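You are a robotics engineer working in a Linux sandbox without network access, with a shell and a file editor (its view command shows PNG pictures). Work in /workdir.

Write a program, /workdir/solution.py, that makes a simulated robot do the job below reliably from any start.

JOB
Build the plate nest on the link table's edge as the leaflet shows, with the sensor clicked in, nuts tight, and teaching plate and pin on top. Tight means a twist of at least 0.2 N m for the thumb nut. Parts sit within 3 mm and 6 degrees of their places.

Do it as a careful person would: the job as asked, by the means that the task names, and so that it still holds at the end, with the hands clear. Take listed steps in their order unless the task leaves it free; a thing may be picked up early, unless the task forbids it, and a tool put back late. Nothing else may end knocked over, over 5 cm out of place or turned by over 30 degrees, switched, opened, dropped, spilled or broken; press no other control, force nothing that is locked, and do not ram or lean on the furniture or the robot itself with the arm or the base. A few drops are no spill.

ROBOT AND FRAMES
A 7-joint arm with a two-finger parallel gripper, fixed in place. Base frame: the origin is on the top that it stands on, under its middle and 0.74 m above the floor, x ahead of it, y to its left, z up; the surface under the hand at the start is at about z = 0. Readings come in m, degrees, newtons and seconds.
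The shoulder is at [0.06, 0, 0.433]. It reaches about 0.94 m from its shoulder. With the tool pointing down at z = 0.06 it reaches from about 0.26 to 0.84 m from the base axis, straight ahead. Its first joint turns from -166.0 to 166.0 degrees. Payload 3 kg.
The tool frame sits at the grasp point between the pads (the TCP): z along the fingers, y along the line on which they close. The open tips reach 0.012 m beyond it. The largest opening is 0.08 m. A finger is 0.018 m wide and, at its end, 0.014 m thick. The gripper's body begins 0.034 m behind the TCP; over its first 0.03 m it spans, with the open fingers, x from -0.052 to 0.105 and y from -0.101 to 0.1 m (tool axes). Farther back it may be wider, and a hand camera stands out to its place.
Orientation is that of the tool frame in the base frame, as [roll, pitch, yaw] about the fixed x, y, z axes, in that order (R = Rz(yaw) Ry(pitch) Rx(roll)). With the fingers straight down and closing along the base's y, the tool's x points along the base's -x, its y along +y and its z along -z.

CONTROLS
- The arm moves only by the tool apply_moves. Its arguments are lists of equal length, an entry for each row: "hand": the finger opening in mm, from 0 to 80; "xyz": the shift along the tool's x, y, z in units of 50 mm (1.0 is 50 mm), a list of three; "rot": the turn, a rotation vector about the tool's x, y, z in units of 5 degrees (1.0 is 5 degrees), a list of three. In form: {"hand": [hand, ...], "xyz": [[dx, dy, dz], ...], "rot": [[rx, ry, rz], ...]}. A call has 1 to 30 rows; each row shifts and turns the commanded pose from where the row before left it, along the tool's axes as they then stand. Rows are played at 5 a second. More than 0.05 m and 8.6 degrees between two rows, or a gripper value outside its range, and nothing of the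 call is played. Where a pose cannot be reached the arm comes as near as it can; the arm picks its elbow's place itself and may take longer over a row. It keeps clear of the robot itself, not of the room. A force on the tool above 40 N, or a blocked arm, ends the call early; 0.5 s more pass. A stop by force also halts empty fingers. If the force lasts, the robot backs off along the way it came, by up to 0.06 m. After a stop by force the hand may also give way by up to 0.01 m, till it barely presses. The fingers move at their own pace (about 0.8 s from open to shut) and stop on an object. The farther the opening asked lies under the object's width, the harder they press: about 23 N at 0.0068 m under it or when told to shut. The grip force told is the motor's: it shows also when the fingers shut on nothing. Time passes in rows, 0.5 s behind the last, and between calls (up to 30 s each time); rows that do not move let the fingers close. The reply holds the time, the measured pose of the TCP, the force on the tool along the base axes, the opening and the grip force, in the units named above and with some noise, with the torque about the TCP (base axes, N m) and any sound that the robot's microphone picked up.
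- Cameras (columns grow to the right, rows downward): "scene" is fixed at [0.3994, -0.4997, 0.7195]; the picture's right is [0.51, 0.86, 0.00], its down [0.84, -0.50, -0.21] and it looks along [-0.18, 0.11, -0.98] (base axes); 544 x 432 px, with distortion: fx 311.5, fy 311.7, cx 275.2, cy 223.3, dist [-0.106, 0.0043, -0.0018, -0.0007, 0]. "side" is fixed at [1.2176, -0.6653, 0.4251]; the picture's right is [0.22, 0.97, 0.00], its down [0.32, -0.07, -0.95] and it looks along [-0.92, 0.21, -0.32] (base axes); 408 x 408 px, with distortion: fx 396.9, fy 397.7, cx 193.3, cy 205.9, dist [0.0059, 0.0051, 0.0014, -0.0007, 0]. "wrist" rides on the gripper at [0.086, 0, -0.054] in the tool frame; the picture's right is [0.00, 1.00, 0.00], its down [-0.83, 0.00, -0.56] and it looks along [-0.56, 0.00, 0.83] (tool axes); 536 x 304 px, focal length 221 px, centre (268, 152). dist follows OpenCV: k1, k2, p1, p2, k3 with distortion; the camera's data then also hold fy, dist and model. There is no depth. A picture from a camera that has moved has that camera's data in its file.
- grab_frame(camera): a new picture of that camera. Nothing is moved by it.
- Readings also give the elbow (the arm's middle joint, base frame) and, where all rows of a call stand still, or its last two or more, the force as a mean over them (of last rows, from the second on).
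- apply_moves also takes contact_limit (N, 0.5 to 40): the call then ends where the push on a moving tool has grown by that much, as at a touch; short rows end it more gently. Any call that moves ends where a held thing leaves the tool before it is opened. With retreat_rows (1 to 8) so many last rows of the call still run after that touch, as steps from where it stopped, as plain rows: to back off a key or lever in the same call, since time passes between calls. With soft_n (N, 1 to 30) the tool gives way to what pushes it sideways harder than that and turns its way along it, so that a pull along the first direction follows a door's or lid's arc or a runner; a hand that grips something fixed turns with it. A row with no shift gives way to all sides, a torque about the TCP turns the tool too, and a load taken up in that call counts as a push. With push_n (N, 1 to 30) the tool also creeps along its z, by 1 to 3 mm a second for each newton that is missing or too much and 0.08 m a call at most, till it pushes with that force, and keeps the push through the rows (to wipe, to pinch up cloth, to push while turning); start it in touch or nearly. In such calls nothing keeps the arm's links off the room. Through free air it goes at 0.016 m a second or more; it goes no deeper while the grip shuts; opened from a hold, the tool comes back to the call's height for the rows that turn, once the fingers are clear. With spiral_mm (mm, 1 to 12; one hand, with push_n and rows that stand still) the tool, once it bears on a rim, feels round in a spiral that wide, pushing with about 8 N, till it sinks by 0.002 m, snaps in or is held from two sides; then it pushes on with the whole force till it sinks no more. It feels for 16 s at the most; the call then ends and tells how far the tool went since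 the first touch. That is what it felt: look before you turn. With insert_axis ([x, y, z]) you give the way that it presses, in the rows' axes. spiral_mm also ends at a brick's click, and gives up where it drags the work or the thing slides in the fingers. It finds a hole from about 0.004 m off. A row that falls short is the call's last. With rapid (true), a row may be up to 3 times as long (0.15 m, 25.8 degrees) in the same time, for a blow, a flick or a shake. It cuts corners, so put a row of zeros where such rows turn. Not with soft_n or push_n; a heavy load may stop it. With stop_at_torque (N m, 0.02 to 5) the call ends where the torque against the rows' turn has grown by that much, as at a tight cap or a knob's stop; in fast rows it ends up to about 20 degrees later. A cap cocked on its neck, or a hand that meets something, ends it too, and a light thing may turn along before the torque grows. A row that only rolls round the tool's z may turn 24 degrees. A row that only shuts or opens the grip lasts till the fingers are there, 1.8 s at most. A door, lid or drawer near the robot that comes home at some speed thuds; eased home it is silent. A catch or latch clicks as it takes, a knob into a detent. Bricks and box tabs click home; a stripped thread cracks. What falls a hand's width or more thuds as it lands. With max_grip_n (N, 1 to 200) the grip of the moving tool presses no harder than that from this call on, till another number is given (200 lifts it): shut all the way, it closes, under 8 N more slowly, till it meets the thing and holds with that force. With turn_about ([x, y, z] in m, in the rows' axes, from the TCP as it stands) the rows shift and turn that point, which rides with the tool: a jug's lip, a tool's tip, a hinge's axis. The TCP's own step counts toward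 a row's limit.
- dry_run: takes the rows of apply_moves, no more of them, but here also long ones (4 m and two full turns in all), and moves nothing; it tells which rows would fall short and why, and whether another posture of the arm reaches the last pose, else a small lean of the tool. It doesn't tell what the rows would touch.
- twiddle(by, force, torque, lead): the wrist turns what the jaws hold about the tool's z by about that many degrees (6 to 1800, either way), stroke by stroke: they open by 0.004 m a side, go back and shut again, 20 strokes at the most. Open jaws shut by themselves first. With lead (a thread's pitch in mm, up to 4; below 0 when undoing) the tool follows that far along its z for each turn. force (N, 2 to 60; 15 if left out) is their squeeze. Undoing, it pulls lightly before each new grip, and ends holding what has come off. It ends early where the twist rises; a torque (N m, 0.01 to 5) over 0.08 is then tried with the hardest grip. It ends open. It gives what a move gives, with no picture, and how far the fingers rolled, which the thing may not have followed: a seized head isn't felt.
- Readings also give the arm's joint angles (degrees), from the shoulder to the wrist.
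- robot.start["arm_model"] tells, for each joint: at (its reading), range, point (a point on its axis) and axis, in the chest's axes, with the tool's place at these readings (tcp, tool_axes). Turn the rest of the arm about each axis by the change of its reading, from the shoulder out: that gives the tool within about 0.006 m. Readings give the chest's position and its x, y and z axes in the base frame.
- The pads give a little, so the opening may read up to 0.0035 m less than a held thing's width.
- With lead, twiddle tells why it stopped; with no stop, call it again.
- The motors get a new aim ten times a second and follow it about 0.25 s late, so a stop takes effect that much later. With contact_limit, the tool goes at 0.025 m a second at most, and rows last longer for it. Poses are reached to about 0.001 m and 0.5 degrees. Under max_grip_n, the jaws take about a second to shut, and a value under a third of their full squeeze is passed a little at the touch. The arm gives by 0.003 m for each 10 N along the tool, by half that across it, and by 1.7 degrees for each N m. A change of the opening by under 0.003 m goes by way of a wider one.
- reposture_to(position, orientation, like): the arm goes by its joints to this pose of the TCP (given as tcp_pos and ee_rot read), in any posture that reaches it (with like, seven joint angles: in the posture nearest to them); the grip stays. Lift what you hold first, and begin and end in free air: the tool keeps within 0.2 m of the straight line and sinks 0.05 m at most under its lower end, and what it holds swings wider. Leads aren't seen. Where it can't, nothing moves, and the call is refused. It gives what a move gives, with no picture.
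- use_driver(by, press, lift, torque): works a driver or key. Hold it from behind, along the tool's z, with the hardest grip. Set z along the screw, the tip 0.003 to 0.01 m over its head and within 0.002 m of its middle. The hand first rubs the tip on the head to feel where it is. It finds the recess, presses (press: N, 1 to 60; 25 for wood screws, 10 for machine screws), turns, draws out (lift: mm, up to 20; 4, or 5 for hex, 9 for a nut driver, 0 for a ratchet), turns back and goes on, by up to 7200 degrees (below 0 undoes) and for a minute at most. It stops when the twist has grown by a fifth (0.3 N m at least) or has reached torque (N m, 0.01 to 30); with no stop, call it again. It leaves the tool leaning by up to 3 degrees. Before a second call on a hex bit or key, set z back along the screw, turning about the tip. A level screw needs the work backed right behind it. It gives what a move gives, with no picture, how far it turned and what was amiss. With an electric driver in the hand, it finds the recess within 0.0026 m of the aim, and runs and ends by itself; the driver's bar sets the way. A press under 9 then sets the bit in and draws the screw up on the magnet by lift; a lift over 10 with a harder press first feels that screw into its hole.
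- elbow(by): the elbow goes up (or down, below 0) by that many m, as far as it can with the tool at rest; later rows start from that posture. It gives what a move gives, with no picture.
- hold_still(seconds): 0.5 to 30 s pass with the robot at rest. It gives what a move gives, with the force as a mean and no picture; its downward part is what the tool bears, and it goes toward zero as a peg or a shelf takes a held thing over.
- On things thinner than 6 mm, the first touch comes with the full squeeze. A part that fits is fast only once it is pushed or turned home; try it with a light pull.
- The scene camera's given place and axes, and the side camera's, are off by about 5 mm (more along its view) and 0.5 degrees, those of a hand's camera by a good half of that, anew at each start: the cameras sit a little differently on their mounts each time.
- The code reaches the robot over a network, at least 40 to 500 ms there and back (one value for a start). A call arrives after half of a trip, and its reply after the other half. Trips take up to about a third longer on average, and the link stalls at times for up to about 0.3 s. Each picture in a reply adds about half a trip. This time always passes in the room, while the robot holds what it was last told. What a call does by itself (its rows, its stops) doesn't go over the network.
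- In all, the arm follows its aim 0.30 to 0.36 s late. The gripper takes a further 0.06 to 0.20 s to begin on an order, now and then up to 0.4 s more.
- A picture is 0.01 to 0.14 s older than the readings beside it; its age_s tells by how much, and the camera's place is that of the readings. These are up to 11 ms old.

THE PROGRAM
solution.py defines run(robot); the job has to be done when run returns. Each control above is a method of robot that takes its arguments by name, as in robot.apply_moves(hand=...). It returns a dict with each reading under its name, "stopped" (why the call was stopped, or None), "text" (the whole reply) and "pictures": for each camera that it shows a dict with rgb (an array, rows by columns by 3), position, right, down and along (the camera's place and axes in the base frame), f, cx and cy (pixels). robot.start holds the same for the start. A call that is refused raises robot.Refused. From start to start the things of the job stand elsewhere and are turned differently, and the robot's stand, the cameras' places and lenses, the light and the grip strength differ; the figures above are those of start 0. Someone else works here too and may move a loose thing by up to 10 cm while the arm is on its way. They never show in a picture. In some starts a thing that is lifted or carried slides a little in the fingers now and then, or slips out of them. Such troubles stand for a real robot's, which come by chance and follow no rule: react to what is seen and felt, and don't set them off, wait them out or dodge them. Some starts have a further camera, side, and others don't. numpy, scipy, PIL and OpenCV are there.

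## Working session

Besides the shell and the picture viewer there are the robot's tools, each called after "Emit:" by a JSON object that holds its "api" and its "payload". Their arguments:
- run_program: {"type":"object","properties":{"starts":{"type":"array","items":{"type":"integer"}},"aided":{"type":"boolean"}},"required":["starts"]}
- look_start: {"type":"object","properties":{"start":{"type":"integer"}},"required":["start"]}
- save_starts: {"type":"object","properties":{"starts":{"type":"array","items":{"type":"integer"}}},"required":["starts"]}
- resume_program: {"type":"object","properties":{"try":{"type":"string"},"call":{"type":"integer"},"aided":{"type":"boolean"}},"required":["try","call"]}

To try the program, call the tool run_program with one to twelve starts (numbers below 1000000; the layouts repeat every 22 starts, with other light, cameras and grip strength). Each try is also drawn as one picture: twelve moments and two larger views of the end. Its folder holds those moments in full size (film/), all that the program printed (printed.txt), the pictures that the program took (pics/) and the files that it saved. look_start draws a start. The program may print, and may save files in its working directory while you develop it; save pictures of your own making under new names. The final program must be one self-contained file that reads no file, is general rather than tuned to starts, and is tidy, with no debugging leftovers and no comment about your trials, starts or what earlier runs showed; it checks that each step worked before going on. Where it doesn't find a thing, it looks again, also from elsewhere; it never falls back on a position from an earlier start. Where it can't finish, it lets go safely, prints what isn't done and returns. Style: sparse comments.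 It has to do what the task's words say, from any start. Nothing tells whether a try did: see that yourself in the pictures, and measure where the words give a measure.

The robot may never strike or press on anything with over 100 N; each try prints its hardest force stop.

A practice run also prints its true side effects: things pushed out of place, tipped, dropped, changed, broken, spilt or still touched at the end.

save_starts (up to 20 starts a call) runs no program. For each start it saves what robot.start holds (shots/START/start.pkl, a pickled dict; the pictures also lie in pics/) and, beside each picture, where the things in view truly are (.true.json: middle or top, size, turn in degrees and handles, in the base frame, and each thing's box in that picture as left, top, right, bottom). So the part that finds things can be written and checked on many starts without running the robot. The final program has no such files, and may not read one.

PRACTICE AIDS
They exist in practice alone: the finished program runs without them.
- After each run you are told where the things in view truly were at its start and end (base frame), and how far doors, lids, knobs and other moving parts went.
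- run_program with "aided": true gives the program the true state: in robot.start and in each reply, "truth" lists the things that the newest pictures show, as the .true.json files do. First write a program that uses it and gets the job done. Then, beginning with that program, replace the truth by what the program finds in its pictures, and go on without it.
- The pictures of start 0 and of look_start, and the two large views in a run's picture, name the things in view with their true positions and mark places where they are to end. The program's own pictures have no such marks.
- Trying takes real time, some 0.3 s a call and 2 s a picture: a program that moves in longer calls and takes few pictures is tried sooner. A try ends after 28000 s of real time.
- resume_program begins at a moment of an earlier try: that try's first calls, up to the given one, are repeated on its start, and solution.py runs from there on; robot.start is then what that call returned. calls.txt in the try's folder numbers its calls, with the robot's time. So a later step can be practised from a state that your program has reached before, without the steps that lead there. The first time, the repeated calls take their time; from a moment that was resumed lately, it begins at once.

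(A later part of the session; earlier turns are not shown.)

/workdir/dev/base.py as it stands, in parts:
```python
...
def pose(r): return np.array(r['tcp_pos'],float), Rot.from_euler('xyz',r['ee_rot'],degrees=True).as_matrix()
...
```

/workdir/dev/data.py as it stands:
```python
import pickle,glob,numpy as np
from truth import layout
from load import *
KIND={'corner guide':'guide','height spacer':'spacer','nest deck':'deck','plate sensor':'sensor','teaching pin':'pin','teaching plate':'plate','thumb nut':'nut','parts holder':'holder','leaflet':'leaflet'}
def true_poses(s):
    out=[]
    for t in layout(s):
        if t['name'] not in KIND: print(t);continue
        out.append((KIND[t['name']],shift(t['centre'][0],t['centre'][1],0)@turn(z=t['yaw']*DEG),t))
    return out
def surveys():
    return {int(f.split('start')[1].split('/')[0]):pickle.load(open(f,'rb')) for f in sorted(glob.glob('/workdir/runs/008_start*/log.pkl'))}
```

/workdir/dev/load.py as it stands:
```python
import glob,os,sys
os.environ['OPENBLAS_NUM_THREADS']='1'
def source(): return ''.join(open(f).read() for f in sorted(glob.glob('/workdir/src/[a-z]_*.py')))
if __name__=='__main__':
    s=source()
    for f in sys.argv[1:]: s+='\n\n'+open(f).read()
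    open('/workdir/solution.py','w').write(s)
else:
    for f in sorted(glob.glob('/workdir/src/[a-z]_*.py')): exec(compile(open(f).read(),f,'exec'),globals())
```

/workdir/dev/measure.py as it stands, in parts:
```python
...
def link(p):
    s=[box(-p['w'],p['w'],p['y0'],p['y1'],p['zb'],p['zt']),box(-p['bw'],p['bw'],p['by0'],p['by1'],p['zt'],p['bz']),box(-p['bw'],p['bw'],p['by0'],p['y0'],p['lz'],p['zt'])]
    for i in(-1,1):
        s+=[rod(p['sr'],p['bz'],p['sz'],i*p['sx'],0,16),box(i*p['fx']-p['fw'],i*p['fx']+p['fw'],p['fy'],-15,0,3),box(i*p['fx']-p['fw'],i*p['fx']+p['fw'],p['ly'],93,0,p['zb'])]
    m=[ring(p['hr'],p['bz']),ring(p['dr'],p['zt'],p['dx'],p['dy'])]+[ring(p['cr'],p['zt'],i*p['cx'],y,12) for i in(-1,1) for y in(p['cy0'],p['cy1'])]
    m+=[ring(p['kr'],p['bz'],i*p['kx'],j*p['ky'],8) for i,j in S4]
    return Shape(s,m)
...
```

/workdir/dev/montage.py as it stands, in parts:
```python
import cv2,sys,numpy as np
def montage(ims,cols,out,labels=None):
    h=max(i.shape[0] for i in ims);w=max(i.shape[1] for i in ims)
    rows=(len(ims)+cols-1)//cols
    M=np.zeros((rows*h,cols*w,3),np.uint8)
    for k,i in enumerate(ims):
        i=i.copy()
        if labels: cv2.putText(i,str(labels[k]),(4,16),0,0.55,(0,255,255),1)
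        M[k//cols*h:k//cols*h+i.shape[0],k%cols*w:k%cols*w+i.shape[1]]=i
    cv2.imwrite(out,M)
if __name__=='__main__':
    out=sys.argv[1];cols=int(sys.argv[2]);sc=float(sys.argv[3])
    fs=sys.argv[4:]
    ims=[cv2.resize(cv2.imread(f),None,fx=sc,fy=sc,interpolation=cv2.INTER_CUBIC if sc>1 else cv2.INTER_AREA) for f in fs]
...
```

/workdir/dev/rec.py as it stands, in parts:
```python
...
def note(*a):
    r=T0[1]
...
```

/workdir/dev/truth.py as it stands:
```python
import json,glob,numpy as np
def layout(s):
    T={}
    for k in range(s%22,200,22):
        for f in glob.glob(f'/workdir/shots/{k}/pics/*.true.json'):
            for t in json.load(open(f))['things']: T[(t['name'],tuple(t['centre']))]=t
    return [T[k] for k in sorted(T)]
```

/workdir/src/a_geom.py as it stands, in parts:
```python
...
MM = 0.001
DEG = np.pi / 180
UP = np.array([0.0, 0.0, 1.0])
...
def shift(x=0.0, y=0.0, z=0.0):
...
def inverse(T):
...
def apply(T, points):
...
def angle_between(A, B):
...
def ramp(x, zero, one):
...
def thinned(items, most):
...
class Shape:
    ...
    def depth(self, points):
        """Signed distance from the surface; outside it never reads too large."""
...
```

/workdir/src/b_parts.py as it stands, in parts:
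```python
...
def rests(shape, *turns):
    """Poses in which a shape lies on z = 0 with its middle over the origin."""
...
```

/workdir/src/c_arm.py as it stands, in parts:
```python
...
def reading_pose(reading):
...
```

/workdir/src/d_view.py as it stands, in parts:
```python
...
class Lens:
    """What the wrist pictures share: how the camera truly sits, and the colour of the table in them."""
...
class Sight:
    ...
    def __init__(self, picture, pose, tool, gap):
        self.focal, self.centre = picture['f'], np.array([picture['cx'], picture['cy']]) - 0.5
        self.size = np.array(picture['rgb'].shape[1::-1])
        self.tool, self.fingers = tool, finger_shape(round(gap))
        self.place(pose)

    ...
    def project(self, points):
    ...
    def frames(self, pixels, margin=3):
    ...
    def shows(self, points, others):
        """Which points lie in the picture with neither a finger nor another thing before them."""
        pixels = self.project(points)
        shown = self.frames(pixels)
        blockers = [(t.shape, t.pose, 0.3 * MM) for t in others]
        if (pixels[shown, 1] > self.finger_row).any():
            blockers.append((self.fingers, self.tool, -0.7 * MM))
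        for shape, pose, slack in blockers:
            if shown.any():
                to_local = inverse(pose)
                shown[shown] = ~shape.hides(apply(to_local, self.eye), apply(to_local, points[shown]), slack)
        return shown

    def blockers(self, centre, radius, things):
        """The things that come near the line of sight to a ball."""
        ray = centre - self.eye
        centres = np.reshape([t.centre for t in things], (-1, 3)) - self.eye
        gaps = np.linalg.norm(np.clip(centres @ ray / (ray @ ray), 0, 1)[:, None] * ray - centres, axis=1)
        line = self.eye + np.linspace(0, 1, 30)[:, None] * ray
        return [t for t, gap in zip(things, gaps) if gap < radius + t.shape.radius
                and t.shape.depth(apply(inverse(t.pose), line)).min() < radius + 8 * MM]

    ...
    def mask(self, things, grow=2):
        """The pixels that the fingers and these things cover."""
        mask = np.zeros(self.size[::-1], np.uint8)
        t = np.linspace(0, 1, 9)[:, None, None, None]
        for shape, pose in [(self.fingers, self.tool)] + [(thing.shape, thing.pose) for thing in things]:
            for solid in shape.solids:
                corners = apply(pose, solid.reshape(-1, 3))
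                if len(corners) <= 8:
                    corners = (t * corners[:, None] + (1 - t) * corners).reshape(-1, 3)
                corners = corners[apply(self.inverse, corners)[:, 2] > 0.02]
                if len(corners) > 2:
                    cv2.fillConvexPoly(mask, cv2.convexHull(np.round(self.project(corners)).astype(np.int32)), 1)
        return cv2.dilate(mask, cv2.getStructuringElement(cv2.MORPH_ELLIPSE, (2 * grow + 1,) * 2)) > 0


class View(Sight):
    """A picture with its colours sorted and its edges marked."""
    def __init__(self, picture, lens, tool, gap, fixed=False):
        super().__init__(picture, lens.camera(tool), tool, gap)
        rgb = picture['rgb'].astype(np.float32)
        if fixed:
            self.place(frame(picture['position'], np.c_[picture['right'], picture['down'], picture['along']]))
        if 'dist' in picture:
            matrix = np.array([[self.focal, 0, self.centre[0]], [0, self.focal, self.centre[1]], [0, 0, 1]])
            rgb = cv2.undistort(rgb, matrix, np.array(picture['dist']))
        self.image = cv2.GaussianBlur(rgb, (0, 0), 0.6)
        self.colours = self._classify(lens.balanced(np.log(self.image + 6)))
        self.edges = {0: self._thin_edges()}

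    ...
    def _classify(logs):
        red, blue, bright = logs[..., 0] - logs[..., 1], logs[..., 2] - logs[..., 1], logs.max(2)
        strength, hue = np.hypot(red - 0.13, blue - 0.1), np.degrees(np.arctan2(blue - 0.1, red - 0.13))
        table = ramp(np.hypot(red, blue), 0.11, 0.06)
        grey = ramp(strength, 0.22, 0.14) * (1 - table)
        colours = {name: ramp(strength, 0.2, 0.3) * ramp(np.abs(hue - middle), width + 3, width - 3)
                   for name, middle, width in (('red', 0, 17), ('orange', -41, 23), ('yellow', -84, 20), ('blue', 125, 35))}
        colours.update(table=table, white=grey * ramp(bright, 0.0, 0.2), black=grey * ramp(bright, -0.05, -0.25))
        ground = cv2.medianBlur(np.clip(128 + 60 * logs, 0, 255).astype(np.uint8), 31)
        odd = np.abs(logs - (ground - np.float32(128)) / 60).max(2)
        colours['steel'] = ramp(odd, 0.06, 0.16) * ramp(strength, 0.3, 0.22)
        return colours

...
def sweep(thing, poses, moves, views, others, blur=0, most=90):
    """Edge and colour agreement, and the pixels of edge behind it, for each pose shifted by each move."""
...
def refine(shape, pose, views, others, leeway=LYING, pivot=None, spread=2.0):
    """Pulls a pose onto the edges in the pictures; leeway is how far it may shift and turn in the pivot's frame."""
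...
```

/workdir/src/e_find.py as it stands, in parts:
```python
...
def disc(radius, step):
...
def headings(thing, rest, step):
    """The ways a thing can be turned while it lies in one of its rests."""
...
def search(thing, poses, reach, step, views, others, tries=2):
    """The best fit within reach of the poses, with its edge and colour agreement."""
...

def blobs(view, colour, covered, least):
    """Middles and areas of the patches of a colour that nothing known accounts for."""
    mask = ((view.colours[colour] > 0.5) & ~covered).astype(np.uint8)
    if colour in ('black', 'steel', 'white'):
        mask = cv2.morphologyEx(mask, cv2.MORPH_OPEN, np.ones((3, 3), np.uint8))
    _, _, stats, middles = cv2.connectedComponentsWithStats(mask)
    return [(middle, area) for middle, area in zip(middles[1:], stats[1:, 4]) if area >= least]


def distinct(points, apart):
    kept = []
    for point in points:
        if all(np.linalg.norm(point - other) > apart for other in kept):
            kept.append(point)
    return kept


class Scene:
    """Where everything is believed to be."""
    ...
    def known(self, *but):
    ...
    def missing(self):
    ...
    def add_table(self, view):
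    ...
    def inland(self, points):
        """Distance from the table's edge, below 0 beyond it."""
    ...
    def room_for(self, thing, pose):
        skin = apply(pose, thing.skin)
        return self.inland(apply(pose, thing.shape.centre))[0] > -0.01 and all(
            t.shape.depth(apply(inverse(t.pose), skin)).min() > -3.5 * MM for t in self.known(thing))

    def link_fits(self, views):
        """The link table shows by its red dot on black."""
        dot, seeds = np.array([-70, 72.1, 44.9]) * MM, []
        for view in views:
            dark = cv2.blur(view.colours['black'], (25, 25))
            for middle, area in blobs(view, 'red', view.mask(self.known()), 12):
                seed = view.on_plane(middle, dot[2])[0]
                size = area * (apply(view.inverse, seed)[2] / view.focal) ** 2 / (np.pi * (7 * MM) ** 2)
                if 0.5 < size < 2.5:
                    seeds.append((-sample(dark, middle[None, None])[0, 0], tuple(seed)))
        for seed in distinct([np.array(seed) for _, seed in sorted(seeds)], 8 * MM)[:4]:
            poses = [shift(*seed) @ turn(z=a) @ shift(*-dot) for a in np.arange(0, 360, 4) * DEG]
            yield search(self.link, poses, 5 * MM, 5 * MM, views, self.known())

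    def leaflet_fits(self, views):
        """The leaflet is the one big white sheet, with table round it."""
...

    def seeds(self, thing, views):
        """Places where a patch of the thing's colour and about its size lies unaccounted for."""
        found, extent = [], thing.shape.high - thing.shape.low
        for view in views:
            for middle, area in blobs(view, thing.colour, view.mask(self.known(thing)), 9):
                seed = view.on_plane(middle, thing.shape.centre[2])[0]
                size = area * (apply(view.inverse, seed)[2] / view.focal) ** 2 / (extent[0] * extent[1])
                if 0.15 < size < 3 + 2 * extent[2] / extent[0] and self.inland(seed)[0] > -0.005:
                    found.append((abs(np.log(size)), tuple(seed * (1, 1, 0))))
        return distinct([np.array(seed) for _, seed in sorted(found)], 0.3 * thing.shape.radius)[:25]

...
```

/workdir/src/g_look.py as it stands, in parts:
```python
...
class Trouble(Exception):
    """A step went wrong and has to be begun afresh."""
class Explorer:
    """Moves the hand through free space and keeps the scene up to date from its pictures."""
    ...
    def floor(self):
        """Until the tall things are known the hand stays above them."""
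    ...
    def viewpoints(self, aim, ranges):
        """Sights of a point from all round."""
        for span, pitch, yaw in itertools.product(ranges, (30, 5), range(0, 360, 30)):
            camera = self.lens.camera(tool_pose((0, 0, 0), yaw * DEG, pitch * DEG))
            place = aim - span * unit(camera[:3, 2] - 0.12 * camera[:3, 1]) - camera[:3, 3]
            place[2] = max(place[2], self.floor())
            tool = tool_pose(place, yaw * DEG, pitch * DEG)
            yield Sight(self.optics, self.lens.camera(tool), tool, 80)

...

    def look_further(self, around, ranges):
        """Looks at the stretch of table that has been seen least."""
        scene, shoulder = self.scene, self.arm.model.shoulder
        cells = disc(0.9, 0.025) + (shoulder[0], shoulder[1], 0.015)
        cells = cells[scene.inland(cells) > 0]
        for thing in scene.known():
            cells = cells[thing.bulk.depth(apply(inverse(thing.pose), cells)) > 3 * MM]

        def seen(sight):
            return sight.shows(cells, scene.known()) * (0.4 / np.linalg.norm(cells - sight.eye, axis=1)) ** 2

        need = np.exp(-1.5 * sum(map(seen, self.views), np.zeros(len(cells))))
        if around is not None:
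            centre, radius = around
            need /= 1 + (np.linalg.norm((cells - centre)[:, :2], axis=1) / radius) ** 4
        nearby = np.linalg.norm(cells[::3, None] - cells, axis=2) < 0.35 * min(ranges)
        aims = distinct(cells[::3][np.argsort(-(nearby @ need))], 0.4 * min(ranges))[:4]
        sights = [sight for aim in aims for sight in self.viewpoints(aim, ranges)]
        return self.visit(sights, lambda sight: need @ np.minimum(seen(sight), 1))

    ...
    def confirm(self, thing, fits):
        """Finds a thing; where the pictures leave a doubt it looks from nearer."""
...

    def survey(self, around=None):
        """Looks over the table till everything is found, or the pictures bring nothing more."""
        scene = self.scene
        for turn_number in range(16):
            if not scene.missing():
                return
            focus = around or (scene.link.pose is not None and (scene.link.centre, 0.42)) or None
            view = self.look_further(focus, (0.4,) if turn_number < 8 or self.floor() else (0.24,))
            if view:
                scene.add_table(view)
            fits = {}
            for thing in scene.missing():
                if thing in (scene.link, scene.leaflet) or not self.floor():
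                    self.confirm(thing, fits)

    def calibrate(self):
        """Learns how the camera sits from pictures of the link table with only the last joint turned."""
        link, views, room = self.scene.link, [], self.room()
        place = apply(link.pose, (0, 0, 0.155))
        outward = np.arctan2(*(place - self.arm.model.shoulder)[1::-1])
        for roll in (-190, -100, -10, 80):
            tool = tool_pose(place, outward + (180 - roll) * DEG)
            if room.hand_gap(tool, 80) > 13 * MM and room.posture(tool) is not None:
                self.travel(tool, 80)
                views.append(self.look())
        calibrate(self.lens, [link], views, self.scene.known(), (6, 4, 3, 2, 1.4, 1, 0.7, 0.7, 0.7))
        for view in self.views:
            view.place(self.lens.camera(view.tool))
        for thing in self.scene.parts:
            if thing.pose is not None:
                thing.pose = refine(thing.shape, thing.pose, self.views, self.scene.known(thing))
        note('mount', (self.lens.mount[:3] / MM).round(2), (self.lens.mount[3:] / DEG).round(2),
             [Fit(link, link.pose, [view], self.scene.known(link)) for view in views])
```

```bash
cd /workdir && python3 - <<'E'
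s=open('src/g_look.py').read()
a=s.index("    def survey(");b=s.index("    def calibrate(")
s=s[:a]+'''    def survey(self, things, centre, radius):
        """Looks over the table till these things are found, or more pictures bring nothing."""
        for count in range(14):
            fits = {}
            for thing in self.scene.missing():
                if thing in things:
                    self.confirm(thing, fits)
            if all(thing.pose is not None for thing in things):
                return True
            view = self.look_further(centre, radius * (1 + count / 6), 0.4 if count < 6 or self.floor() else 0.24)
            if view:
                self.scene.add_table(view)
        return False

    def explore(self):
        scene = self.scene
        guess = max(scene.link_fits([self.overview]), key=lambda fit: fit.score, default=None)
        centre = guess.pose[:3, 3] if guess and guess.likely else self.arm.pose[:3, 3]
        note('guess', guess)
        self.look_further(centre, 0.25, 0.4)
        if not self.survey([scene.link, scene.leaflet], centre, 0.3):
            raise Trouble('the link table and the leaflet were not both found')
        self.calibrate()
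        self.survey(scene.missing(), scene.link.centre, 0.42)

'''+s[b:]
s=s.replace("def look_further(self, around, ranges):","def look_further(self, centre, radius, span):")
s=s.replace("""        if around is not None:
            centre, radius = around
            need /= 1 + (np.linalg.norm((cells - centre)[:, :2], axis=1) / radius) ** 4
""","""        need /= 1 + (np.linalg.norm((cells - centre)[:, :2], axis=1) / radius) ** 4
""").replace("0.35 * min(ranges)","0.35 * span").replace("0.4 * min(ranges)","0.4 * span").replace("for sight in self.viewpoints(aim, ranges)]","for sight in self.viewpoints(aim, [span])]")
s=s.replace("""        for thing in self.scene.parts:
            if thing.pose is not None:
                thing.pose = refine(thing.shape, thing.pose, self.views, self.scene.known(thing))
""","")
open('src/g_look.py','w').write(s)
E
cat > dev/x_survey.py <<'E'
def run(robot):
    e=Explorer(robot);e.explore();note('missing',e.scene.missing())
    pickle.dump({t.name:t.pose for t in e.scene.known()},open('poses.pkl','wb'))
E
python3 dev/load.py dev/x_survey.py dev/rec.py && time python3 dev/fake.py 3 | head -5
```

```text
[0] guess e0.52 c0.10 px636 at [ 0.2971  0.4563 -0.    ]
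moves 1 [0.469 0.122 0.33 ]
rep [0.339 0.15  0.33 ] [ 27. -31.   0. 164.   3.  51.  25.]
[3] leaflet None 
[3] link table None Exception ignored on flushing sys.stdout:
BrokenPipeError: [Errno 32] Broken pipe

real	0m6.205s
user	0m6.595s
sys	0m0.401s
```

Emit:
{"api": "run_program", "payload": {"starts": [0,7,9,17]}}

```text
start 0: the program ran to its end; ended at 36 s after 15 calls; force stops 0; side effects: none; picture: runs/010_start0/film.png
truly, at the start (base frame, m): height spacer middle [0.059, -0.31, 0.009], turned -179.0 degrees; nest deck middle [0.035, -0.192, 0.005], turned -176.0 degrees; corner guide middle [0.68, -0.52, 0.022], turned -105.0 degrees; corner guide middle [0.622, -0.535, 0.022], turned -26.0 degrees; corner guide middle [0.426, -0.524, 0.022], turned -104.0 degrees; corner guide middle [0.471, -0.556, 0.022], turned -5.0 degrees; teaching plate middle [0.542, -0.298, 0.015], turned -16.0 degrees; teaching pin middle [0.398, -0.444, 0.025], turned -105.0 degrees; plate sensor middle [0.727, -0.307, 0.018], turned 177.0 degrees; thumb nut middle [0.203, -0.487, 0.009], turned 57.0 degrees; thumb nut middle [0.366, -0.393, 0.009], turned -44.0 degrees
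truly, at the end (base frame, m): height spacer middle [0.059, -0.31, 0.009], turned -179.0 degrees; nest deck middle [0.035, -0.192, 0.005], turned -176.0 degrees; corner guide middle [0.68, -0.52, 0.022], turned -105.0 degrees; corner guide middle [0.622, -0.535, 0.022], turned -26.0 degrees; corner guide middle [0.426, -0.524, 0.022], turned -104.0 degrees; corner guide middle [0.471, -0.556, 0.022], turned -5.0 degrees; teaching plate middle [0.542, -0.298, 0.015], turned -16.0 degrees; teaching pin middle [0.398, -0.444, 0.025], turned -105.0 degrees; plate sensor middle [0.727, -0.307, 0.018], turned 177.0 degrees; thumb nut middle [0.203, -0.487, 0.009], turned 57.0 degrees; thumb nut middle [0.366, -0.393, 0.009], turned -44.0 degrees; leaflet middle [0.368, -0.11, 0.133], turned -2.0 degrees; parts holder middle [0.6, -0.43, 0.01], turned 0.0 degrees
[0] guess e0.59 c0.63 px797 at [ 0.3058 -0.3504 -0.    ]
[2] leaflet e0.50 c0.66 px1220 at [ 0.3742 -0.1109  0.    ] 
[4] leaflet e0.51 c0.68 px1987 at [ 0.3728 -0.1123  0.    ] 
[6] leaflet e0.45 c0.70 px2698 at [ 0.3744 -0.1106  0.    ] 
[6] link table e0.51 c0.59 px2352 at [ 0.3012 -0.3521  0.    ] 
[15] mount [1.81 0.55 2.12] [0.01 0.04 0.02] [e0.66 c0.73 px1889 at [ 0.3001 -0.3499 -0.    ], e0.62 c0.72 px1883 at [ 0.3001 -0.3499 -0.    ], e0.57 c0.75 px1468 at [ 0.3001 -0.3499 -0.    ], e0.54 c0.76 px1505 at [ 0.3001 -0.3499 -0.    ]]
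[15] parts holder e0.65 c0.88 px1900 at [ 0.6001 -0.4301  0.    ] 
[15] deck e0.53 c0.77 px2629 at [ 0.0347 -0.1922 -0.    ] 
[15] plate e0.67 c0.98 px1947 at [ 0.5426 -0.2987 -0.    ] 
[15] spacer e0.67 c0.98 px1012 at [ 0.0587 -0.3106 -0.    ] 
[15] red guide e0.37 c0.80 px375 at [ 0.6225 -0.534  -0.    ] 
[15] sensor e0.40 c0.89 px247 at [ 0.7279 -0.307   0.    ] 
[15] first nut e0.54 c0.80 px512 at [ 0.3662 -0.3927 -0.    ] 
[15] second nut e0.54 c0.80 px512 at [ 0.3662 -0.3927 -0.    ] 
[15] first black guide e0.43 c0.53 px261 at [ 0.6805 -0.52    0.    ] 
[15] second black guide e0.43 c0.53 px261 at [ 0.6805 -0.52    0.    ] 
[15] third black guide e0.43 c0.53 px261 at [ 0.6805 -0.52    0.    ] 
[15] pin e0.43 c0.86 px672 at [ 0.3976 -0.444   0.    ] 
[15] missing []
cpu 36 real 78 calls 15

start 7: the program ran to its end; ended at 157 s after 40 calls; force stops 0; side effects: none; picture: runs/010_start7/film.png
truly, at the start (base frame, m): height spacer middle [0.792, -0.064, 0.009], turned 174.0 degrees; nest deck middle [0.63, -0.293, 0.005], turned 137.0 degrees; corner guide middle [0.636, 0.156, 0.022], turned -76.0 degrees; corner guide middle [0.458, 0.315, 0.022], turned 4.0 degrees; corner guide middle [0.469, 0.052, 0.022], turned -60.0 degrees; corner guide middle [0.248, 0.109, 0.022], turned 8.0 degrees; teaching plate middle [0.301, -0.035, 0.015], turned 141.0 degrees; teaching pin middle [0.592, -0.036, 0.025], turned 12.0 degrees; plate sensor middle [0.672, -0.006, 0.018], turned -139.0 degrees; thumb nut middle [0.543, 0.201, 0.009], turned -126.0 degrees; thumb nut middle [0.491, 0.252, 0.009], turned -129.0 degrees; leaflet middle [0.423, -0.354, 0.133], turned 134.0 degrees; parts holder middle [0.41, 0.198, 0.01], turned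 135.0 degrees
truly, at the end (base frame, m): height spacer middle [0.792, -0.064, 0.009], turned 174.0 degrees; nest deck middle [0.63, -0.293, 0.005], turned 137.0 degrees; corner guide middle [0.636, 0.156, 0.022], turned -76.0 degrees; corner guide middle [0.458, 0.315, 0.022], turned 4.0 degrees; corner guide middle [0.469, 0.052, 0.022], turned -60.0 degrees; corner guide middle [0.248, 0.109, 0.022], turned 8.0 degrees; teaching plate middle [0.301, -0.035, 0.015], turned 141.0 degrees; teaching pin middle [0.592, -0.036, 0.025], turned 12.0 degrees; plate sensor middle [0.672, -0.006, 0.018], turned -139.0 degrees; thumb nut middle [0.543, 0.201, 0.009], turned -126.0 degrees; thumb nut middle [0.491, 0.252, 0.009], turned -129.0 degrees; parts holder middle [0.41, 0.198, 0.01], turned 135.0 degrees
[0] guess None
[4] leaflet e0.43 c0.73 px958 at [ 0.4319 -0.3592 -0.    ] 
[7] leaflet e0.44 c0.79 px1670 at [ 0.4299 -0.3563  0.    ] 
[9] leaflet e0.34 c0.76 px2381 at [ 0.4299 -0.3561  0.    ] 
[9] link table e0.38 c0.64 px2178 at [ 0.5689 -0.0705 -0.    ] 
[17] mount [ 2.4  -3.5  -3.75] [-0.3   0.17  0.08] [e0.64 c0.70 px1878 at [ 0.5656 -0.0707 -0.    ], e0.58 c0.71 px1423 at [ 0.5656 -0.0707 -0.    ], e0.58 c0.76 px1483 at [ 0.5656 -0.0707 -0.    ], e0.63 c0.71 px1877 at [ 0.5656 -0.0707 -0.    ]]
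[17] parts holder e0.48 c0.87 px422 at [ 0.3775 -0.3718 -0.    ] 
[22] parts holder e0.49 c0.90 px600 at [ 0.3737 -0.3688  0.    ] 
[24] parts holder e0.51 c0.94 px770 at [ 0.4023 -0.3984  0.    ] 
[26] parts holder e0.53 c0.95 px951 at [ 0.3866 -0.3823  0.    ] 
[28] deck e0.50 c0.84 px4397 at [ 0.6293 -0.2927  0.    ] 
[28] plate e0.54 c0.99 px2688 at [ 0.3011 -0.0349  0.    ] 
[28] spacer e0.66 c0.97 px1493 at [ 0.7913 -0.0638 -0.    ] 
[28] red guide e0.27 c0.63 px192 at [0.4602 0.3182 0.    ] 
[33] red guide e0.38 c0.82 px500 at [ 0.4582  0.3153 -0.    ] 
[33] sensor e0.35 c0.89 px763 at [ 0.6728 -0.0065  0.    ] 
[33] first nut e0.43 c0.91 px321 at [0.4917 0.2523 0.    ] 
[33] second nut e0.43 c0.91 px321 at [0.4917 0.2523 0.    ] 
[33] first black guide e0.44 c0.50 px763 at [0.4691 0.0516 0.    ] 
[33] second black guide e0.44 c0.50 px763 at [0.4691 0.0516 0.    ] 
[33] third black guide e0.44 c0.50 px763 at [0.4691 0.0516 0.    ] 
[33] pin e0.23 c0.70 px594 at [ 0.5915 -0.0355  0.    ] 
[37] pin e0.30 c0.76 px736 at [ 0.5917 -0.0357 -0.    ] 
[40] parts holder e0.57 c0.93 px1133 at [ 0.3779 -0.3734  0.    ] 
[40] missing []
cpu 123 real 278 calls 40

start 9: the program ran to its end; ended at 98 s after 27 calls; force stops 0; side effects: none; picture: runs/010_start9/film.png
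truly, at the start (base frame, m): height spacer middle [0.823, -0.323, 0.009], turned -107.0 degrees; nest deck middle [0.727, -0.137, 0.005], turned 141.0 degrees; corner guide middle [0.741, -0.012, 0.022], turned -76.0 degrees; corner guide middle [0.597, 0.108, 0.022], turned 129.0 degrees; corner guide middle [0.692, 0.053, 0.022], turned 90.0 degrees; corner guide middle [0.639, 0.071, 0.022], turned 54.0 degrees; teaching plate middle [0.354, -0.073, 0.015], turned -9.0 degrees; teaching pin middle [0.653, -0.011, 0.025], turned 98.0 degrees; plate sensor middle [0.31, 0.059, 0.018], turned 79.0 degrees; thumb nut middle [0.549, 0.21, 0.009], turned -58.0 degrees; thumb nut middle [0.445, 0.313, 0.009], turned -130.0 degrees; parts holder middle [0.445, 0.163, 0.01], turned 135.0 degrees
truly, at the end (base frame, m): height spacer middle [0.823, -0.323, 0.009], turned -107.0 degrees; nest deck middle [0.727, -0.137, 0.005], turned 141.0 degrees; corner guide middle [0.741, -0.012, 0.022], turned -76.0 degrees; corner guide middle [0.597, 0.108, 0.022], turned 129.0 degrees; corner guide middle [0.692, 0.053, 0.022], turned 90.0 degrees; corner guide middle [0.639, 0.071, 0.022], turned 54.0 degrees; teaching plate middle [0.354, -0.073, 0.015], turned -9.0 degrees; teaching pin middle [0.653, -0.011, 0.025], turned 98.0 degrees; plate sensor middle [0.31, 0.059, 0.018], turned 79.0 degrees; thumb nut middle [0.549, 0.21, 0.009], turned -58.0 degrees; thumb nut middle [0.445, 0.313, 0.009], turned -130.0 degrees; leaflet middle [0.471, -0.417, 0.133], turned 128.0 degrees
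[0] guess None
[2] leaflet None 
[2] link table None 
[4] leaflet None 
[4] link table None 
[6] leaflet None 
[6] link table e0.19 c0.63 px2360 at [ 0.602  -0.1072 -0.    ] 
[9] link table e0.28 c0.67 px3353 at [ 0.6036 -0.1077 -0.    ] 
[11] leaflet e0.41 c0.56 px1648 at [ 0.4723 -0.4195  0.    ] 
[13] leaflet e0.41 c0.59 px2353 at [ 0.4728 -0.4188  0.    ] 
[22] mount [-0.17  0.66  3.8 ] [-0.22 -0.09 -0.02] [e0.52 c0.69 px1850 at [ 0.6013 -0.1057  0.    ], e0.40 c0.74 px1459 at [ 0.6013 -0.1057  0.    ], e0.50 c0.76 px1510 at [ 0.6013 -0.1057  0.    ], e0.65 c0.73 px1814 at [ 0.6013 -0.1057  0.    ]]
[22] parts holder e0.48 c0.93 px3403 at [ 0.4446  0.1631 -0.    ] 
[22] deck e0.56 c0.85 px4158 at [ 0.7271 -0.1363 -0.    ] 
[22] plate e0.52 c0.99 px2763 at [ 0.3539 -0.0735 -0.    ] 
[22] spacer e0.58 c0.95 px493 at [ 0.8231 -0.3207  0.    ] 
[22] red guide e0.30 c0.89 px1551 at [0.5963 0.1093 0.    ] 
[22] sensor e0.29 c0.86 px582 at [0.3081 0.0583 0.    ] 
[22] first nut e0.36 c0.93 px524 at [ 0.547   0.2084 -0.    ] 
[22] second nut e0.36 c0.93 px524 at [ 0.547   0.2084 -0.    ] 
[22] first black guide e0.39 c0.32 px1064 at [ 0.7399 -0.0111 -0.    ] 
[22] second black guide e0.39 c0.32 px1064 at [ 0.7399 -0.0111 -0.    ] 
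[22] third black guide e0.39 c0.32 px1064 at [ 0.7399 -0.0111 -0.    ] 
[22] pin None 
[24] pin None 
[27] pin e0.22 c0.70 px96 at [ 0.3924 -0.325   0.    ] 
[27] missing []
cpu 88 real 195 calls 27

start 17: the program ran to its end; ended at 247 s after 57 calls; force stops 0; side effects: none; picture: runs/010_start17/film.png
truly, at the start (base frame, m): height spacer middle [0.54, -0.309, 0.009], turned 163.0 degrees; nest deck middle [0.64, -0.448, 0.005], turned -94.0 degrees; corner guide middle [0.339, -0.24, 0.022], turned -175.0 degrees; corner guide middle [0.355, -0.005, 0.022], turned 5.0 degrees; corner guide middle [0.296, 0.289, 0.022], turned -165.0 degrees; corner guide middle [0.207, 0.253, 0.022], turned 100.0 degrees; teaching plate middle [0.203, -0.052, 0.015], turned -151.0 degrees; teaching pin middle [0.27, 0.245, 0.025], turned -24.0 degrees; plate sensor middle [0.414, 0.112, 0.018], turned -106.0 degrees; thumb nut middle [0.265, -0.213, 0.009], turned 52.0 degrees; thumb nut middle [0.666, -0.16, 0.009], turned -84.0 degrees; parts holder middle [0.269, 0.127, 0.01], turned 135.0 degrees; leaflet middle [0.233, -0.41, 0.133], turned 143.0 degrees
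truly, at the end (base frame, m): height spacer middle [0.54, -0.309, 0.009], turned 163.0 degrees; nest deck middle [0.64, -0.448, 0.005], turned -94.0 degrees; corner guide middle [0.339, -0.24, 0.022], turned -175.0 degrees; corner guide middle [0.355, -0.005, 0.022], turned 5.0 degrees; corner guide middle [0.296, 0.289, 0.022], turned -165.0 degrees; corner guide middle [0.207, 0.253, 0.022], turned 100.0 degrees; teaching plate middle [0.203, -0.052, 0.015], turned -151.0 degrees; teaching pin middle [0.27, 0.245, 0.025], turned -24.0 degrees; plate sensor middle [0.414, 0.112, 0.018], turned -106.0 degrees; thumb nut middle [0.265, -0.213, 0.009], turned 52.0 degrees; thumb nut middle [0.666, -0.16, 0.009], turned -84.0 degrees; leaflet middle [0.233, -0.41, 0.133], turned 143.0 degrees; parts holder middle [0.269, 0.127, 0.01], turned 135.0 degrees
[0] guess e0.49 c0.77 px1015 at [ 0.4315 -0.1406  0.    ]
[3] leaflet None 
[3] link table e0.65 c0.65 px980 at [ 0.4251 -0.1425 -0.    ] 
[5] link table e0.52 c0.74 px1971 at [ 0.4246 -0.142  -0.    ] 
[7] leaflet None 
[9] leaflet e0.37 c0.65 px2202 at [ 0.2327 -0.4077  0.    ] 
[12] leaflet e0.36 c0.68 px2921 at [ 0.2328 -0.4075  0.    ] 
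[21] mount [ 0.94  0.51 -4.98] [-0.18 -0.07 -0.07] [e0.63 c0.72 px1715 at [ 0.4243 -0.1415 -0.    ], e0.49 c0.78 px1387 at [ 0.4243 -0.1415 -0.    ], e0.51 c0.77 px1417 at [ 0.4243 -0.1415 -0.    ], e0.61 c0.75 px1881 at [ 0.4243 -0.1415 -0.    ]]
[21] parts holder e0.66 c0.82 px2687 at [0.269  0.1277 0.    ] 
[21] deck e0.65 c0.74 px2191 at [ 0.64   -0.4478  0.    ] 
[21] plate e0.63 c0.99 px3205 at [ 0.2029 -0.0523  0.    ] 
[21] spacer e0.71 c0.97 px1580 at [ 0.5402 -0.3086 -0.    ] 
[21] red guide e0.43 c0.79 px1177 at [ 0.3556 -0.0056  0.    ] 
[21] sensor e0.40 c0.91 px515 at [0.4133 0.1123 0.    ] 
[21] first nut e0.53 c0.98 px577 at [ 0.2651 -0.2125  0.    ] 
[21] second nut e0.53 c0.98 px577 at [ 0.2651 -0.2125  0.    ] 
[21] first black guide e0.51 c0.62 px1471 at [ 0.3397 -0.2395  0.    ] 
[21] second black guide e0.51 c0.62 px1471 at [ 0.3397 -0.2395  0.    ] 
[21] third black guide e0.51 c0.62 px1471 at [ 0.3397 -0.2395  0.    ] 
[21] pin None 
[24] pin None 
[28] pin None 
[32] pin None 
[35] pin None 
[37] pin None 
[40] pin None 
[43] pin None 
[45] pin None 
[47] pin None 
[49] pin None 
[51] pin None 
[53] pin None 
[55] pin None 
[57] missing [pin]
cpu 169 real 412 calls 57
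```

```bash
cd /workdir && cat >> dev/data.py <<'E'
def logged(run):
    """[(index, picture, pose, gap)] of a try"""
    L=pickle.load(open(f'/workdir/runs/{run}/log.pkl','rb'));last=L['start'];out=[]
    for i,(n,kw,r,t) in enumerate(L['log']):
        if isinstance(r,str): continue
        if n=='grab_frame': out.append((i+1,r['pictures'][kw['camera']],reading_pose(last),last['finger_gap']/MM))
        elif 'tcp_pos' in r: last=r
    return L,out
def mount_of(run):
    import re
    m=re.search(r'mount \[(.*?)\] \[(.*?)\]',open(f'/workdir/runs/{run}/printed.txt').read())
    return np.r_[np.array(m[1].split(),float)*MM,np.array(m[2].split(),float)*DEG]
E
python3 - <<'E'
s=open('src/e_find.py').read()
s=s.replace("""        skin = apply(pose, thing.skin)
        return self.inland(apply(pose, thing.shape.centre))[0] > -0.01 and all(
            t.shape.depth(apply(inverse(t.pose), skin)).min() > -3.5 * MM for t in self.known(thing))
""","""        centre = apply(pose, thing.shape.centre)
        points = np.vstack([apply(pose, thinned(thing.skin, 300)), centre])
        return self.inland(centre)[0] > -0.01 and all(
            t.bulk.depth(apply(inverse(t.pose), points)).min() > -3.5 * MM - t.berth for t in self.known(thing))
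""")
open('src/e_find.py','w').write(s)
s=open('src/d_view.py').read()
s=s.replace("[(thing.shape, thing.pose) for thing in things]","[(thing.bulk, thing.pose) for thing in things]").replace("blockers = [(t.shape, t.pose, 0.3 * MM) for t in others]","blockers = [(t.bulk, t.pose, 0.3 * MM) for t in others]").replace("and t.shape.depth(apply(inverse(t.pose), line))","and t.bulk.depth(apply(inverse(t.pose), line))")
open('src/d_view.py','w').write(s)
E
cat > /tmp/m.py <<'E'
import sys,time;sys.path.insert(0,'dev')
from data import *
from montage import montage
ims=[]
for run,s in(('010_start9',9),('010_start17',17)):
    L,P=logged(run);lens=Lens();lens.mount=mount_of(run)
    T=[T for k,T,t in true_poses(s) if k=='pin'][0];n=0
    for i,p,tool,gap in P:
        v=View(p,lens,tool,gap);u=v.project(apply(T,[0,0,.025]))
        if v.frames(u,30) and n<8:
            x,y=u.astype(int);n+=1
            ims.append(cv2.resize(np.vstack([p['rgb'][y-30:y+30,x-30:x+30,::-1],cv2.cvtColor((v.colours['steel'][y-30:y+30,x-30:x+30]*255).astype('u1'),8)]),None,fx=3,fy=3))
montage(ims,8,'view/a.png')
E
python3 /tmp/m.py
```

```text
(no output)
```

View /workdir/view/a.png

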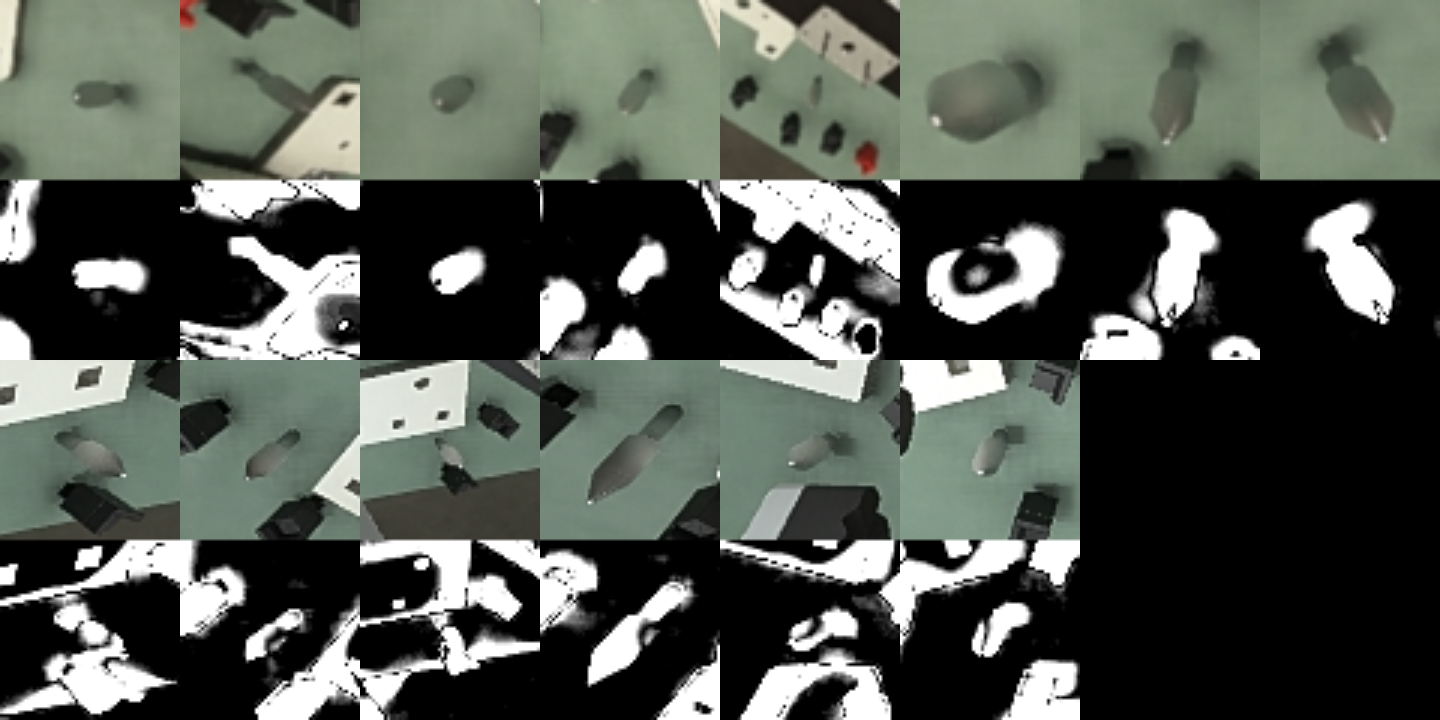

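```bash
cd /workdir && python3 - <<'E'
s=open('src/e_find.py').read()
a=s.index("    def seeds(");
s=s[:a]+'''    def seeds(self, thing, views, level):
        """Places where the pictures agree on a patch of the thing's colour that nothing known accounts for."""
        cell, low = 3 * MM, self.table.min(0)
        size = np.ceil((self.table.max(0) - low) / cell).astype(int)
        columns, rows = np.arange(size[0]), np.arange(size[1])[:, None]
        votes = np.zeros((size[1], size[0], 2), np.float32)
        for view in views:
            free = (~view.mask(self.known(thing))).astype(np.float32)
            layers = np.dstack([view.colours[thing.colour] * free, free])
            for height in level + np.array([0.3, 0.65]) * thing.shape.high[2]:
                to_view = view.matrix @ view.inverse[:3] @ [[cell, 0, low[0]], [0, cell, low[1]], [0, 0, height], [0, 0, 1]]
                depth = to_view[2, 0] * columns + to_view[2, 1] * rows + to_view[2, 2]
                weight = (depth > 0.03) * 0.4 / np.maximum(depth, 0.15)
                votes += weight[..., None] * cv2.warpPerspective(layers, to_view, size, flags=cv2.WARP_INVERSE_MAP | 1)
        blur = 0.35 * np.mean((thing.shape.high - thing.shape.low)[:2]) / cell
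        votes = cv2.GaussianBlur(votes, (0, 0), 0.7 * blur)
        share = votes[..., 0] / (votes[..., 1] + 0.5)
        share -= 0.7 * cv2.GaussianBlur(share, (0, 0), 4 * blur)
        peaks = np.argwhere((share > 0.18) & (share >= cv2.dilate(share, np.ones((5, 5), np.uint8))))
        peaks = peaks[np.argsort(-share[tuple(peaks.T)])]
        places = np.c_[low + cell * peaks[:, ::-1], np.full(len(peaks), level)]
        return distinct(places[self.inland(places) > 0][:60], 0.5 * thing.shape.radius)

    def fits(self, thing, views):
        if thing is self.link or thing is self.leaflet:
            yield from self.link_fits(views) if thing is self.link else self.leaflet_fits(views)
            return
        step = max(2.5 * MM, thing.shape.radius / 16)
        alike = sum(t.shape is thing.shape and t.colour == thing.colour for t in self.missing())
        for seed in self.seeds(thing, views, 0.0)[:alike + (7 if thing.colour == 'steel' else 2)]:
            near = sorted([v for v in views if v.shows(seed[None] + 0.02 * UP, [self.leaflet]).all()],
                          key=lambda view: np.linalg.norm(view.eye - seed))[:5]
            for rest in thing.rests[:1] if near else ():
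                poses = [shift(*seed) @ pose for pose in headings(thing, rest, 2.5 * step)]
                yield search(thing, poses, 0.5 * thing.shape.radius + 3 * MM, step, near, self.known(thing))
'''
a=s.index("def blobs(");b=s.index("def distinct")
s=s[:a]+s[b:]
s=s.replace("""            for middle, area in blobs(view, 'red', view.mask(self.known()), 12):
""","""            red = (view.colours['red'] > 0.5) & ~view.mask(self.known())
            _, _, stats, middles = cv2.connectedComponentsWithStats(red.astype(np.uint8))
            for middle, area in zip(middles[1:], stats[1:, 4]):
""").replace("if 0.5 < size < 2.5:","if 0.3 < size < 2.5 and area > 3 and self.inland(seed)[0] > 0:")
open('src/e_find.py','w').write(s)
s=open('src/d_view.py').read()
s=s.replace("""            matrix = np.array([[self.focal, 0, self.centre[0]], [0, self.focal, self.centre[1]], [0, 0, 1]])
            rgb = cv2.undistort(rgb, matrix,""","""            rgb = cv2.undistort(rgb, self.matrix,""")
s=s.replace("""        self.size = np.array(picture""","""        self.matrix = np.array([[self.focal, 0, self.centre[0]], [0, self.focal, self.centre[1]], [0, 0, 1]])
        self.size = np.array(picture""")
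open('src/d_view.py','w').write(s)
s=open('src/g_look.py').read()
s=s.replace("cells = disc(0.9, 0.025)","cells = disc(0.9, 0.03)").replace("sight.shows(cells, scene.known())","sight.shows(cells, tall)").replace("""        def seen(sight):""","""        tall = [t for t in scene.known() if t.shape.radius > 0.12]

        def seen(sight):""").replace("""> 3 * MM]

        tall""","""> 3 * MM]
        tall""")
s=s.replace("nearby = np.linalg.norm(cells[::3, None] - cells, axis=2) < 0.35 * span","cells, need = cells[need > 0.03 * need.max()], need[need > 0.03 * need.max()]\n        nearby = np.linalg.norm(cells[::3, None] - cells, axis=2) < 0.35 * span").replace("0.4 * span)[:4]","0.4 * span)[:3]").replace("range(0, 360, 30)):","range(0, 360, 40)):")
open('src/g_look.py','w').write(s)
E
cat > dev/t3.py <<'E'
import sys,time;sys.path.insert(0,'dev')
from data import *
for a in sys.argv[1:]:
    run,n=a.split(':');s=int(run.split('start')[1]);L,P=logged(run);lens=Lens();lens.mount=mount_of(run)
    V=[View(p,lens,t,g) for i,p,t,g in P if i<=int(n)]
    sc=Scene();TP=true_poses(s);top=View(L['start']['pictures']['scene'],Lens(),reading_pose(L['start']),80,True)
    for v in [top]+V: sc.add_table(v)
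    po=pickle.load(open(f'runs/{run}/poses.pkl','rb'));sc.link.pose=po['link table'];sc.leaflet.pose=po['leaflet']
    print(run,len(V),max(sc.link_fits([top]),key=lambda f:f.score,default=None) if 0 else '');fits={}
    for th in sc.missing():
        t0=time.time();key=th.kind,th.colour
        if key not in fits: fits[key]=sorted([f for f in sc.fits(th,V)],key=lambda f:-f.score)
        n=len(fits[key]);F=[f for f in fits[key] if sc.room_for(th,f.pose)]
        if not F: print('  ',th,'none');continue
        th.pose=F[0].pose
        def err(f):
            c=[(np.linalg.norm((f.pose-T)[:2,3])/MM,angle_between(f.pose,T)/DEG) for k,T,t in TP if k==th.kind]
            return min(c) if c else (0,0)
        alt=[f for f in F if err(f)[0]>12]
        d=lambda f:f'e{f.edge:.2f} c{f.colour:.2f} px{f.pixels:4.0f} err {err(f)[0]:5.1f} {err(f)[1]:4.0f}'
        print(f'  {th.name:19}',d(F[0]),'|',d(alt[0]) if alt else '',n,f'{time.time()-t0:.1f}s')
E
python3 dev/t3.py 010_start7:17 010_start9:22 010_start17:21
```

```text
010_start7 7 
  parts holder        e0.55 c0.84 px1286 err   0.4    0 | e0.06 c0.53 px2089 err 566.2  171 2 3.2s
  deck                e0.66 c0.82 px2736 err   0.8    0 |  2 2.7s
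  plate               e0.58 c0.98 px1857 err   0.2    0 |  1 1.3s
  spacer              e0.67 c0.97 px1454 err   0.7    0 |  1 1.3s
  red guide           e0.28 c0.66 px 167 err   4.0   99 |  1 0.5s
  sensor              e0.31 c0.85 px 572 err   1.8  142 |  1 0.4s
  first nut           e0.44 c0.90 px 135 err   1.2  128 |  2 0.4s
  second nut          e0.38 c0.88 px 167 err   2.3  128 |  2 0.0s
  first black guide   e0.39 c0.51 px 625 err   0.5    1 | e0.03 c0.95 px 381 err 466.4  120 5 3.3s
  second black guide  e0.33 c0.35 px 655 err   0.7    2 | e0.03 c0.95 px 381 err 466.4  120 5 0.0s
  third black guide   e0.03 c0.95 px 381 err 466.4  120 | e0.03 c0.95 px 381 err 466.4  120 5 0.0s
  pin                 e0.11 c0.82 px 379 err 201.5   12 | e0.11 c0.82 px 379 err 201.5   12 8 1.2s
010_start9 10 
  parts holder        e0.52 c0.94 px2469 err   0.9    0 |  2 3.1s
  deck                e0.65 c0.86 px3053 err   0.6    0 |  1 1.3s
  plate               e0.53 c0.99 px1894 err   1.0  180 |  1 1.5s
  spacer              e0.57 c0.94 px 358 err   1.7  179 |  1 0.7s
  red guide           e0.36 c0.94 px1049 err   1.3    0 |  1 1.2s
  sensor              e0.25 c0.83 px 437 err   2.4   79 |  1 0.5s
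  first nut           e0.36 c0.96 px 412 err   1.1   60 |  2 0.6s
  second nut          e0.37 c0.77 px 378 err   0.8  130 |  2 0.0s
  first black guide   e0.33 c0.47 px1449 err   2.3    6 | e0.03 c0.97 px 338 err  82.3  118 5 3.9s
  second black guide  e0.39 c0.28 px 928 err   1.6    2 | e0.03 c0.97 px 338 err  82.3  118 5 0.0s
  third black guide   e0.03 c0.97 px 338 err  82.3  118 | e0.03 c0.97 px 338 err  82.3  118 5 0.0s
  pin                 e0.36 c0.83 px 731 err   1.1   96 | e0.14 c0.90 px 570 err  82.9   97 8 1.5s
010_start17 9 
  parts holder        e0.64 c0.84 px2041 err   1.0    0 | e0.08 c0.58 px1557 err 698.8  137 2 3.7s
  deck                e0.65 c0.76 px1796 err   0.2  180 |  1 1.3s
  plate               e0.61 c0.99 px2237 err   0.2  180 |  1 1.7s
  spacer              e0.70 c0.97 px1245 err   0.5    0 |  1 1.4s
  red guide           e0.44 c0.79 px 863 err   0.5    2 |  1 1.3s
  sensor              e0.39 c0.92 px 456 err   1.3  102 |  1 0.5s
  first nut           e0.56 c0.98 px 465 err   0.6   55 |  2 0.6s
  second nut          e0.50 c0.97 px 489 err   0.3   82 |  2 0.0s
  first black guide   e0.54 c0.63 px1099 err   0.8    0 | e0.04 c0.98 px 706 err 404.8  129 5 4.3s
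  second black guide  e0.31 c0.47 px 755 err   1.3    6 | e0.04 c0.98 px 706 err 404.8  129 5 0.0s
  third black guide   e0.04 c0.98 px 706 err 404.8  129 | e0.04 c0.98 px 706 err 404.8  129 5 0.0s
  pin                 e0.23 c0.74 px 408 err   0.7   29 | e0.15 c0.91 px 279 err  46.8   25 8 1.5s
```

```bash
cd /workdir && python3 - <<'E'
s=open('src/e_find.py').read()
s=s.replace("share -= 0.7 * cv2","share -= 0.95 * cv2").replace("share > 0.18","share > 0.13")
s=s.replace("[:alike + (7 if thing.colour == 'steel' else 2)]:","[:alike + (11 if thing.colour in ('steel', 'black') else 2)]:")
s=s.replace("""                yield search(thing, poses, 0.5 * thing.shape.radius + 3 * MM, step, near, self.known(thing))
""","""                reach, others = 0.5 * thing.shape.radius + 3 * MM, self.known(thing)
                if thing.fold == 2 or sweep(thing, thinned(poses, 4), disc(reach, step), near, others, step / 2)[0].max() > 0.1:
                    yield search(thing, poses, reach, step, near, others)
""")
open('src/e_find.py','w').write(s)
s=open('src/d_view.py').read()
s=s.replace("""        colours.update(table=table, white=grey * ramp(bright, 0.0, 0.2), black=grey * ramp(bright, -0.05, -0.25))
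""","""        dull = ramp(strength, 0.3, 0.22)
        colours.update(table=table, white=grey * ramp(bright, 0.0, 0.2),
                       black=np.maximum(grey * ramp(bright, 0.1, -0.15), dull * ramp(bright, -0.55, -0.85)))
""").replace("ramp(odd, 0.06, 0.16) * ramp(strength, 0.3, 0.22)","ramp(odd, 0.06, 0.16) * dull")
open('src/d_view.py','w').write(s)
E
python3 dev/t3.py 010_start7:17 010_start9:22 010_start17:21 | grep "start\|guide\|pin"
```

```text
010_start7 7 
  red guide           e0.28 c0.66 px 167 err   4.0   99 |  1 0.6s
  first black guide   e0.38 c0.92 px 624 err   0.2    0 | e0.05 c0.88 px 115 err 137.7   16 5 4.3s
  second black guide  e0.35 c0.88 px 742 err   0.5    1 | e0.05 c0.88 px 115 err 137.7   16 5 0.0s
  third black guide   e0.34 c0.89 px 655 err   0.3    3 | e0.05 c0.88 px 115 err 137.7   16 5 0.0s
  pin                 e0.08 c0.77 px 121 err 495.0   12 | e0.08 c0.77 px 121 err 495.0   12 6 1.6s
010_start9 10 
  red guide           e0.36 c0.94 px1049 err   1.3    0 |  1 1.3s
  first black guide   e0.40 c0.91 px 986 err   1.4    2 | e0.11 c0.94 px 278 err 545.7  128 7 7.7s
  second black guide  e0.40 c0.89 px1000 err   1.3    1 | e0.11 c0.94 px 278 err 545.7  128 7 0.0s
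  third black guide   e0.33 c0.97 px1449 err   2.1    6 | e0.11 c0.94 px 278 err 545.7  128 7 0.0s
  pin                 e0.36 c0.83 px 731 err   1.1   96 | e0.06 c0.47 px 384 err 149.7   97 4 1.5s
010_start17 9 
  red guide           e0.44 c0.79 px 863 err   0.5    2 |  1 1.5s
  first black guide   e0.54 c0.96 px1099 err   0.8    0 | e0.10 c0.93 px 275 err 416.4   76 7 7.0s
  second black guide  e0.31 c0.84 px 414 err   1.5    1 | e0.10 c0.93 px 275 err 416.4   76 7 0.0s
  third black guide   e0.30 c0.87 px 777 err   1.4    6 | e0.10 c0.93 px 275 err 416.4   76 7 0.0s
  pin                 e0.13 c0.68 px  67 err 670.8   24 | e0.13 c0.68 px  67 err 670.8   24 5 1.2s
```

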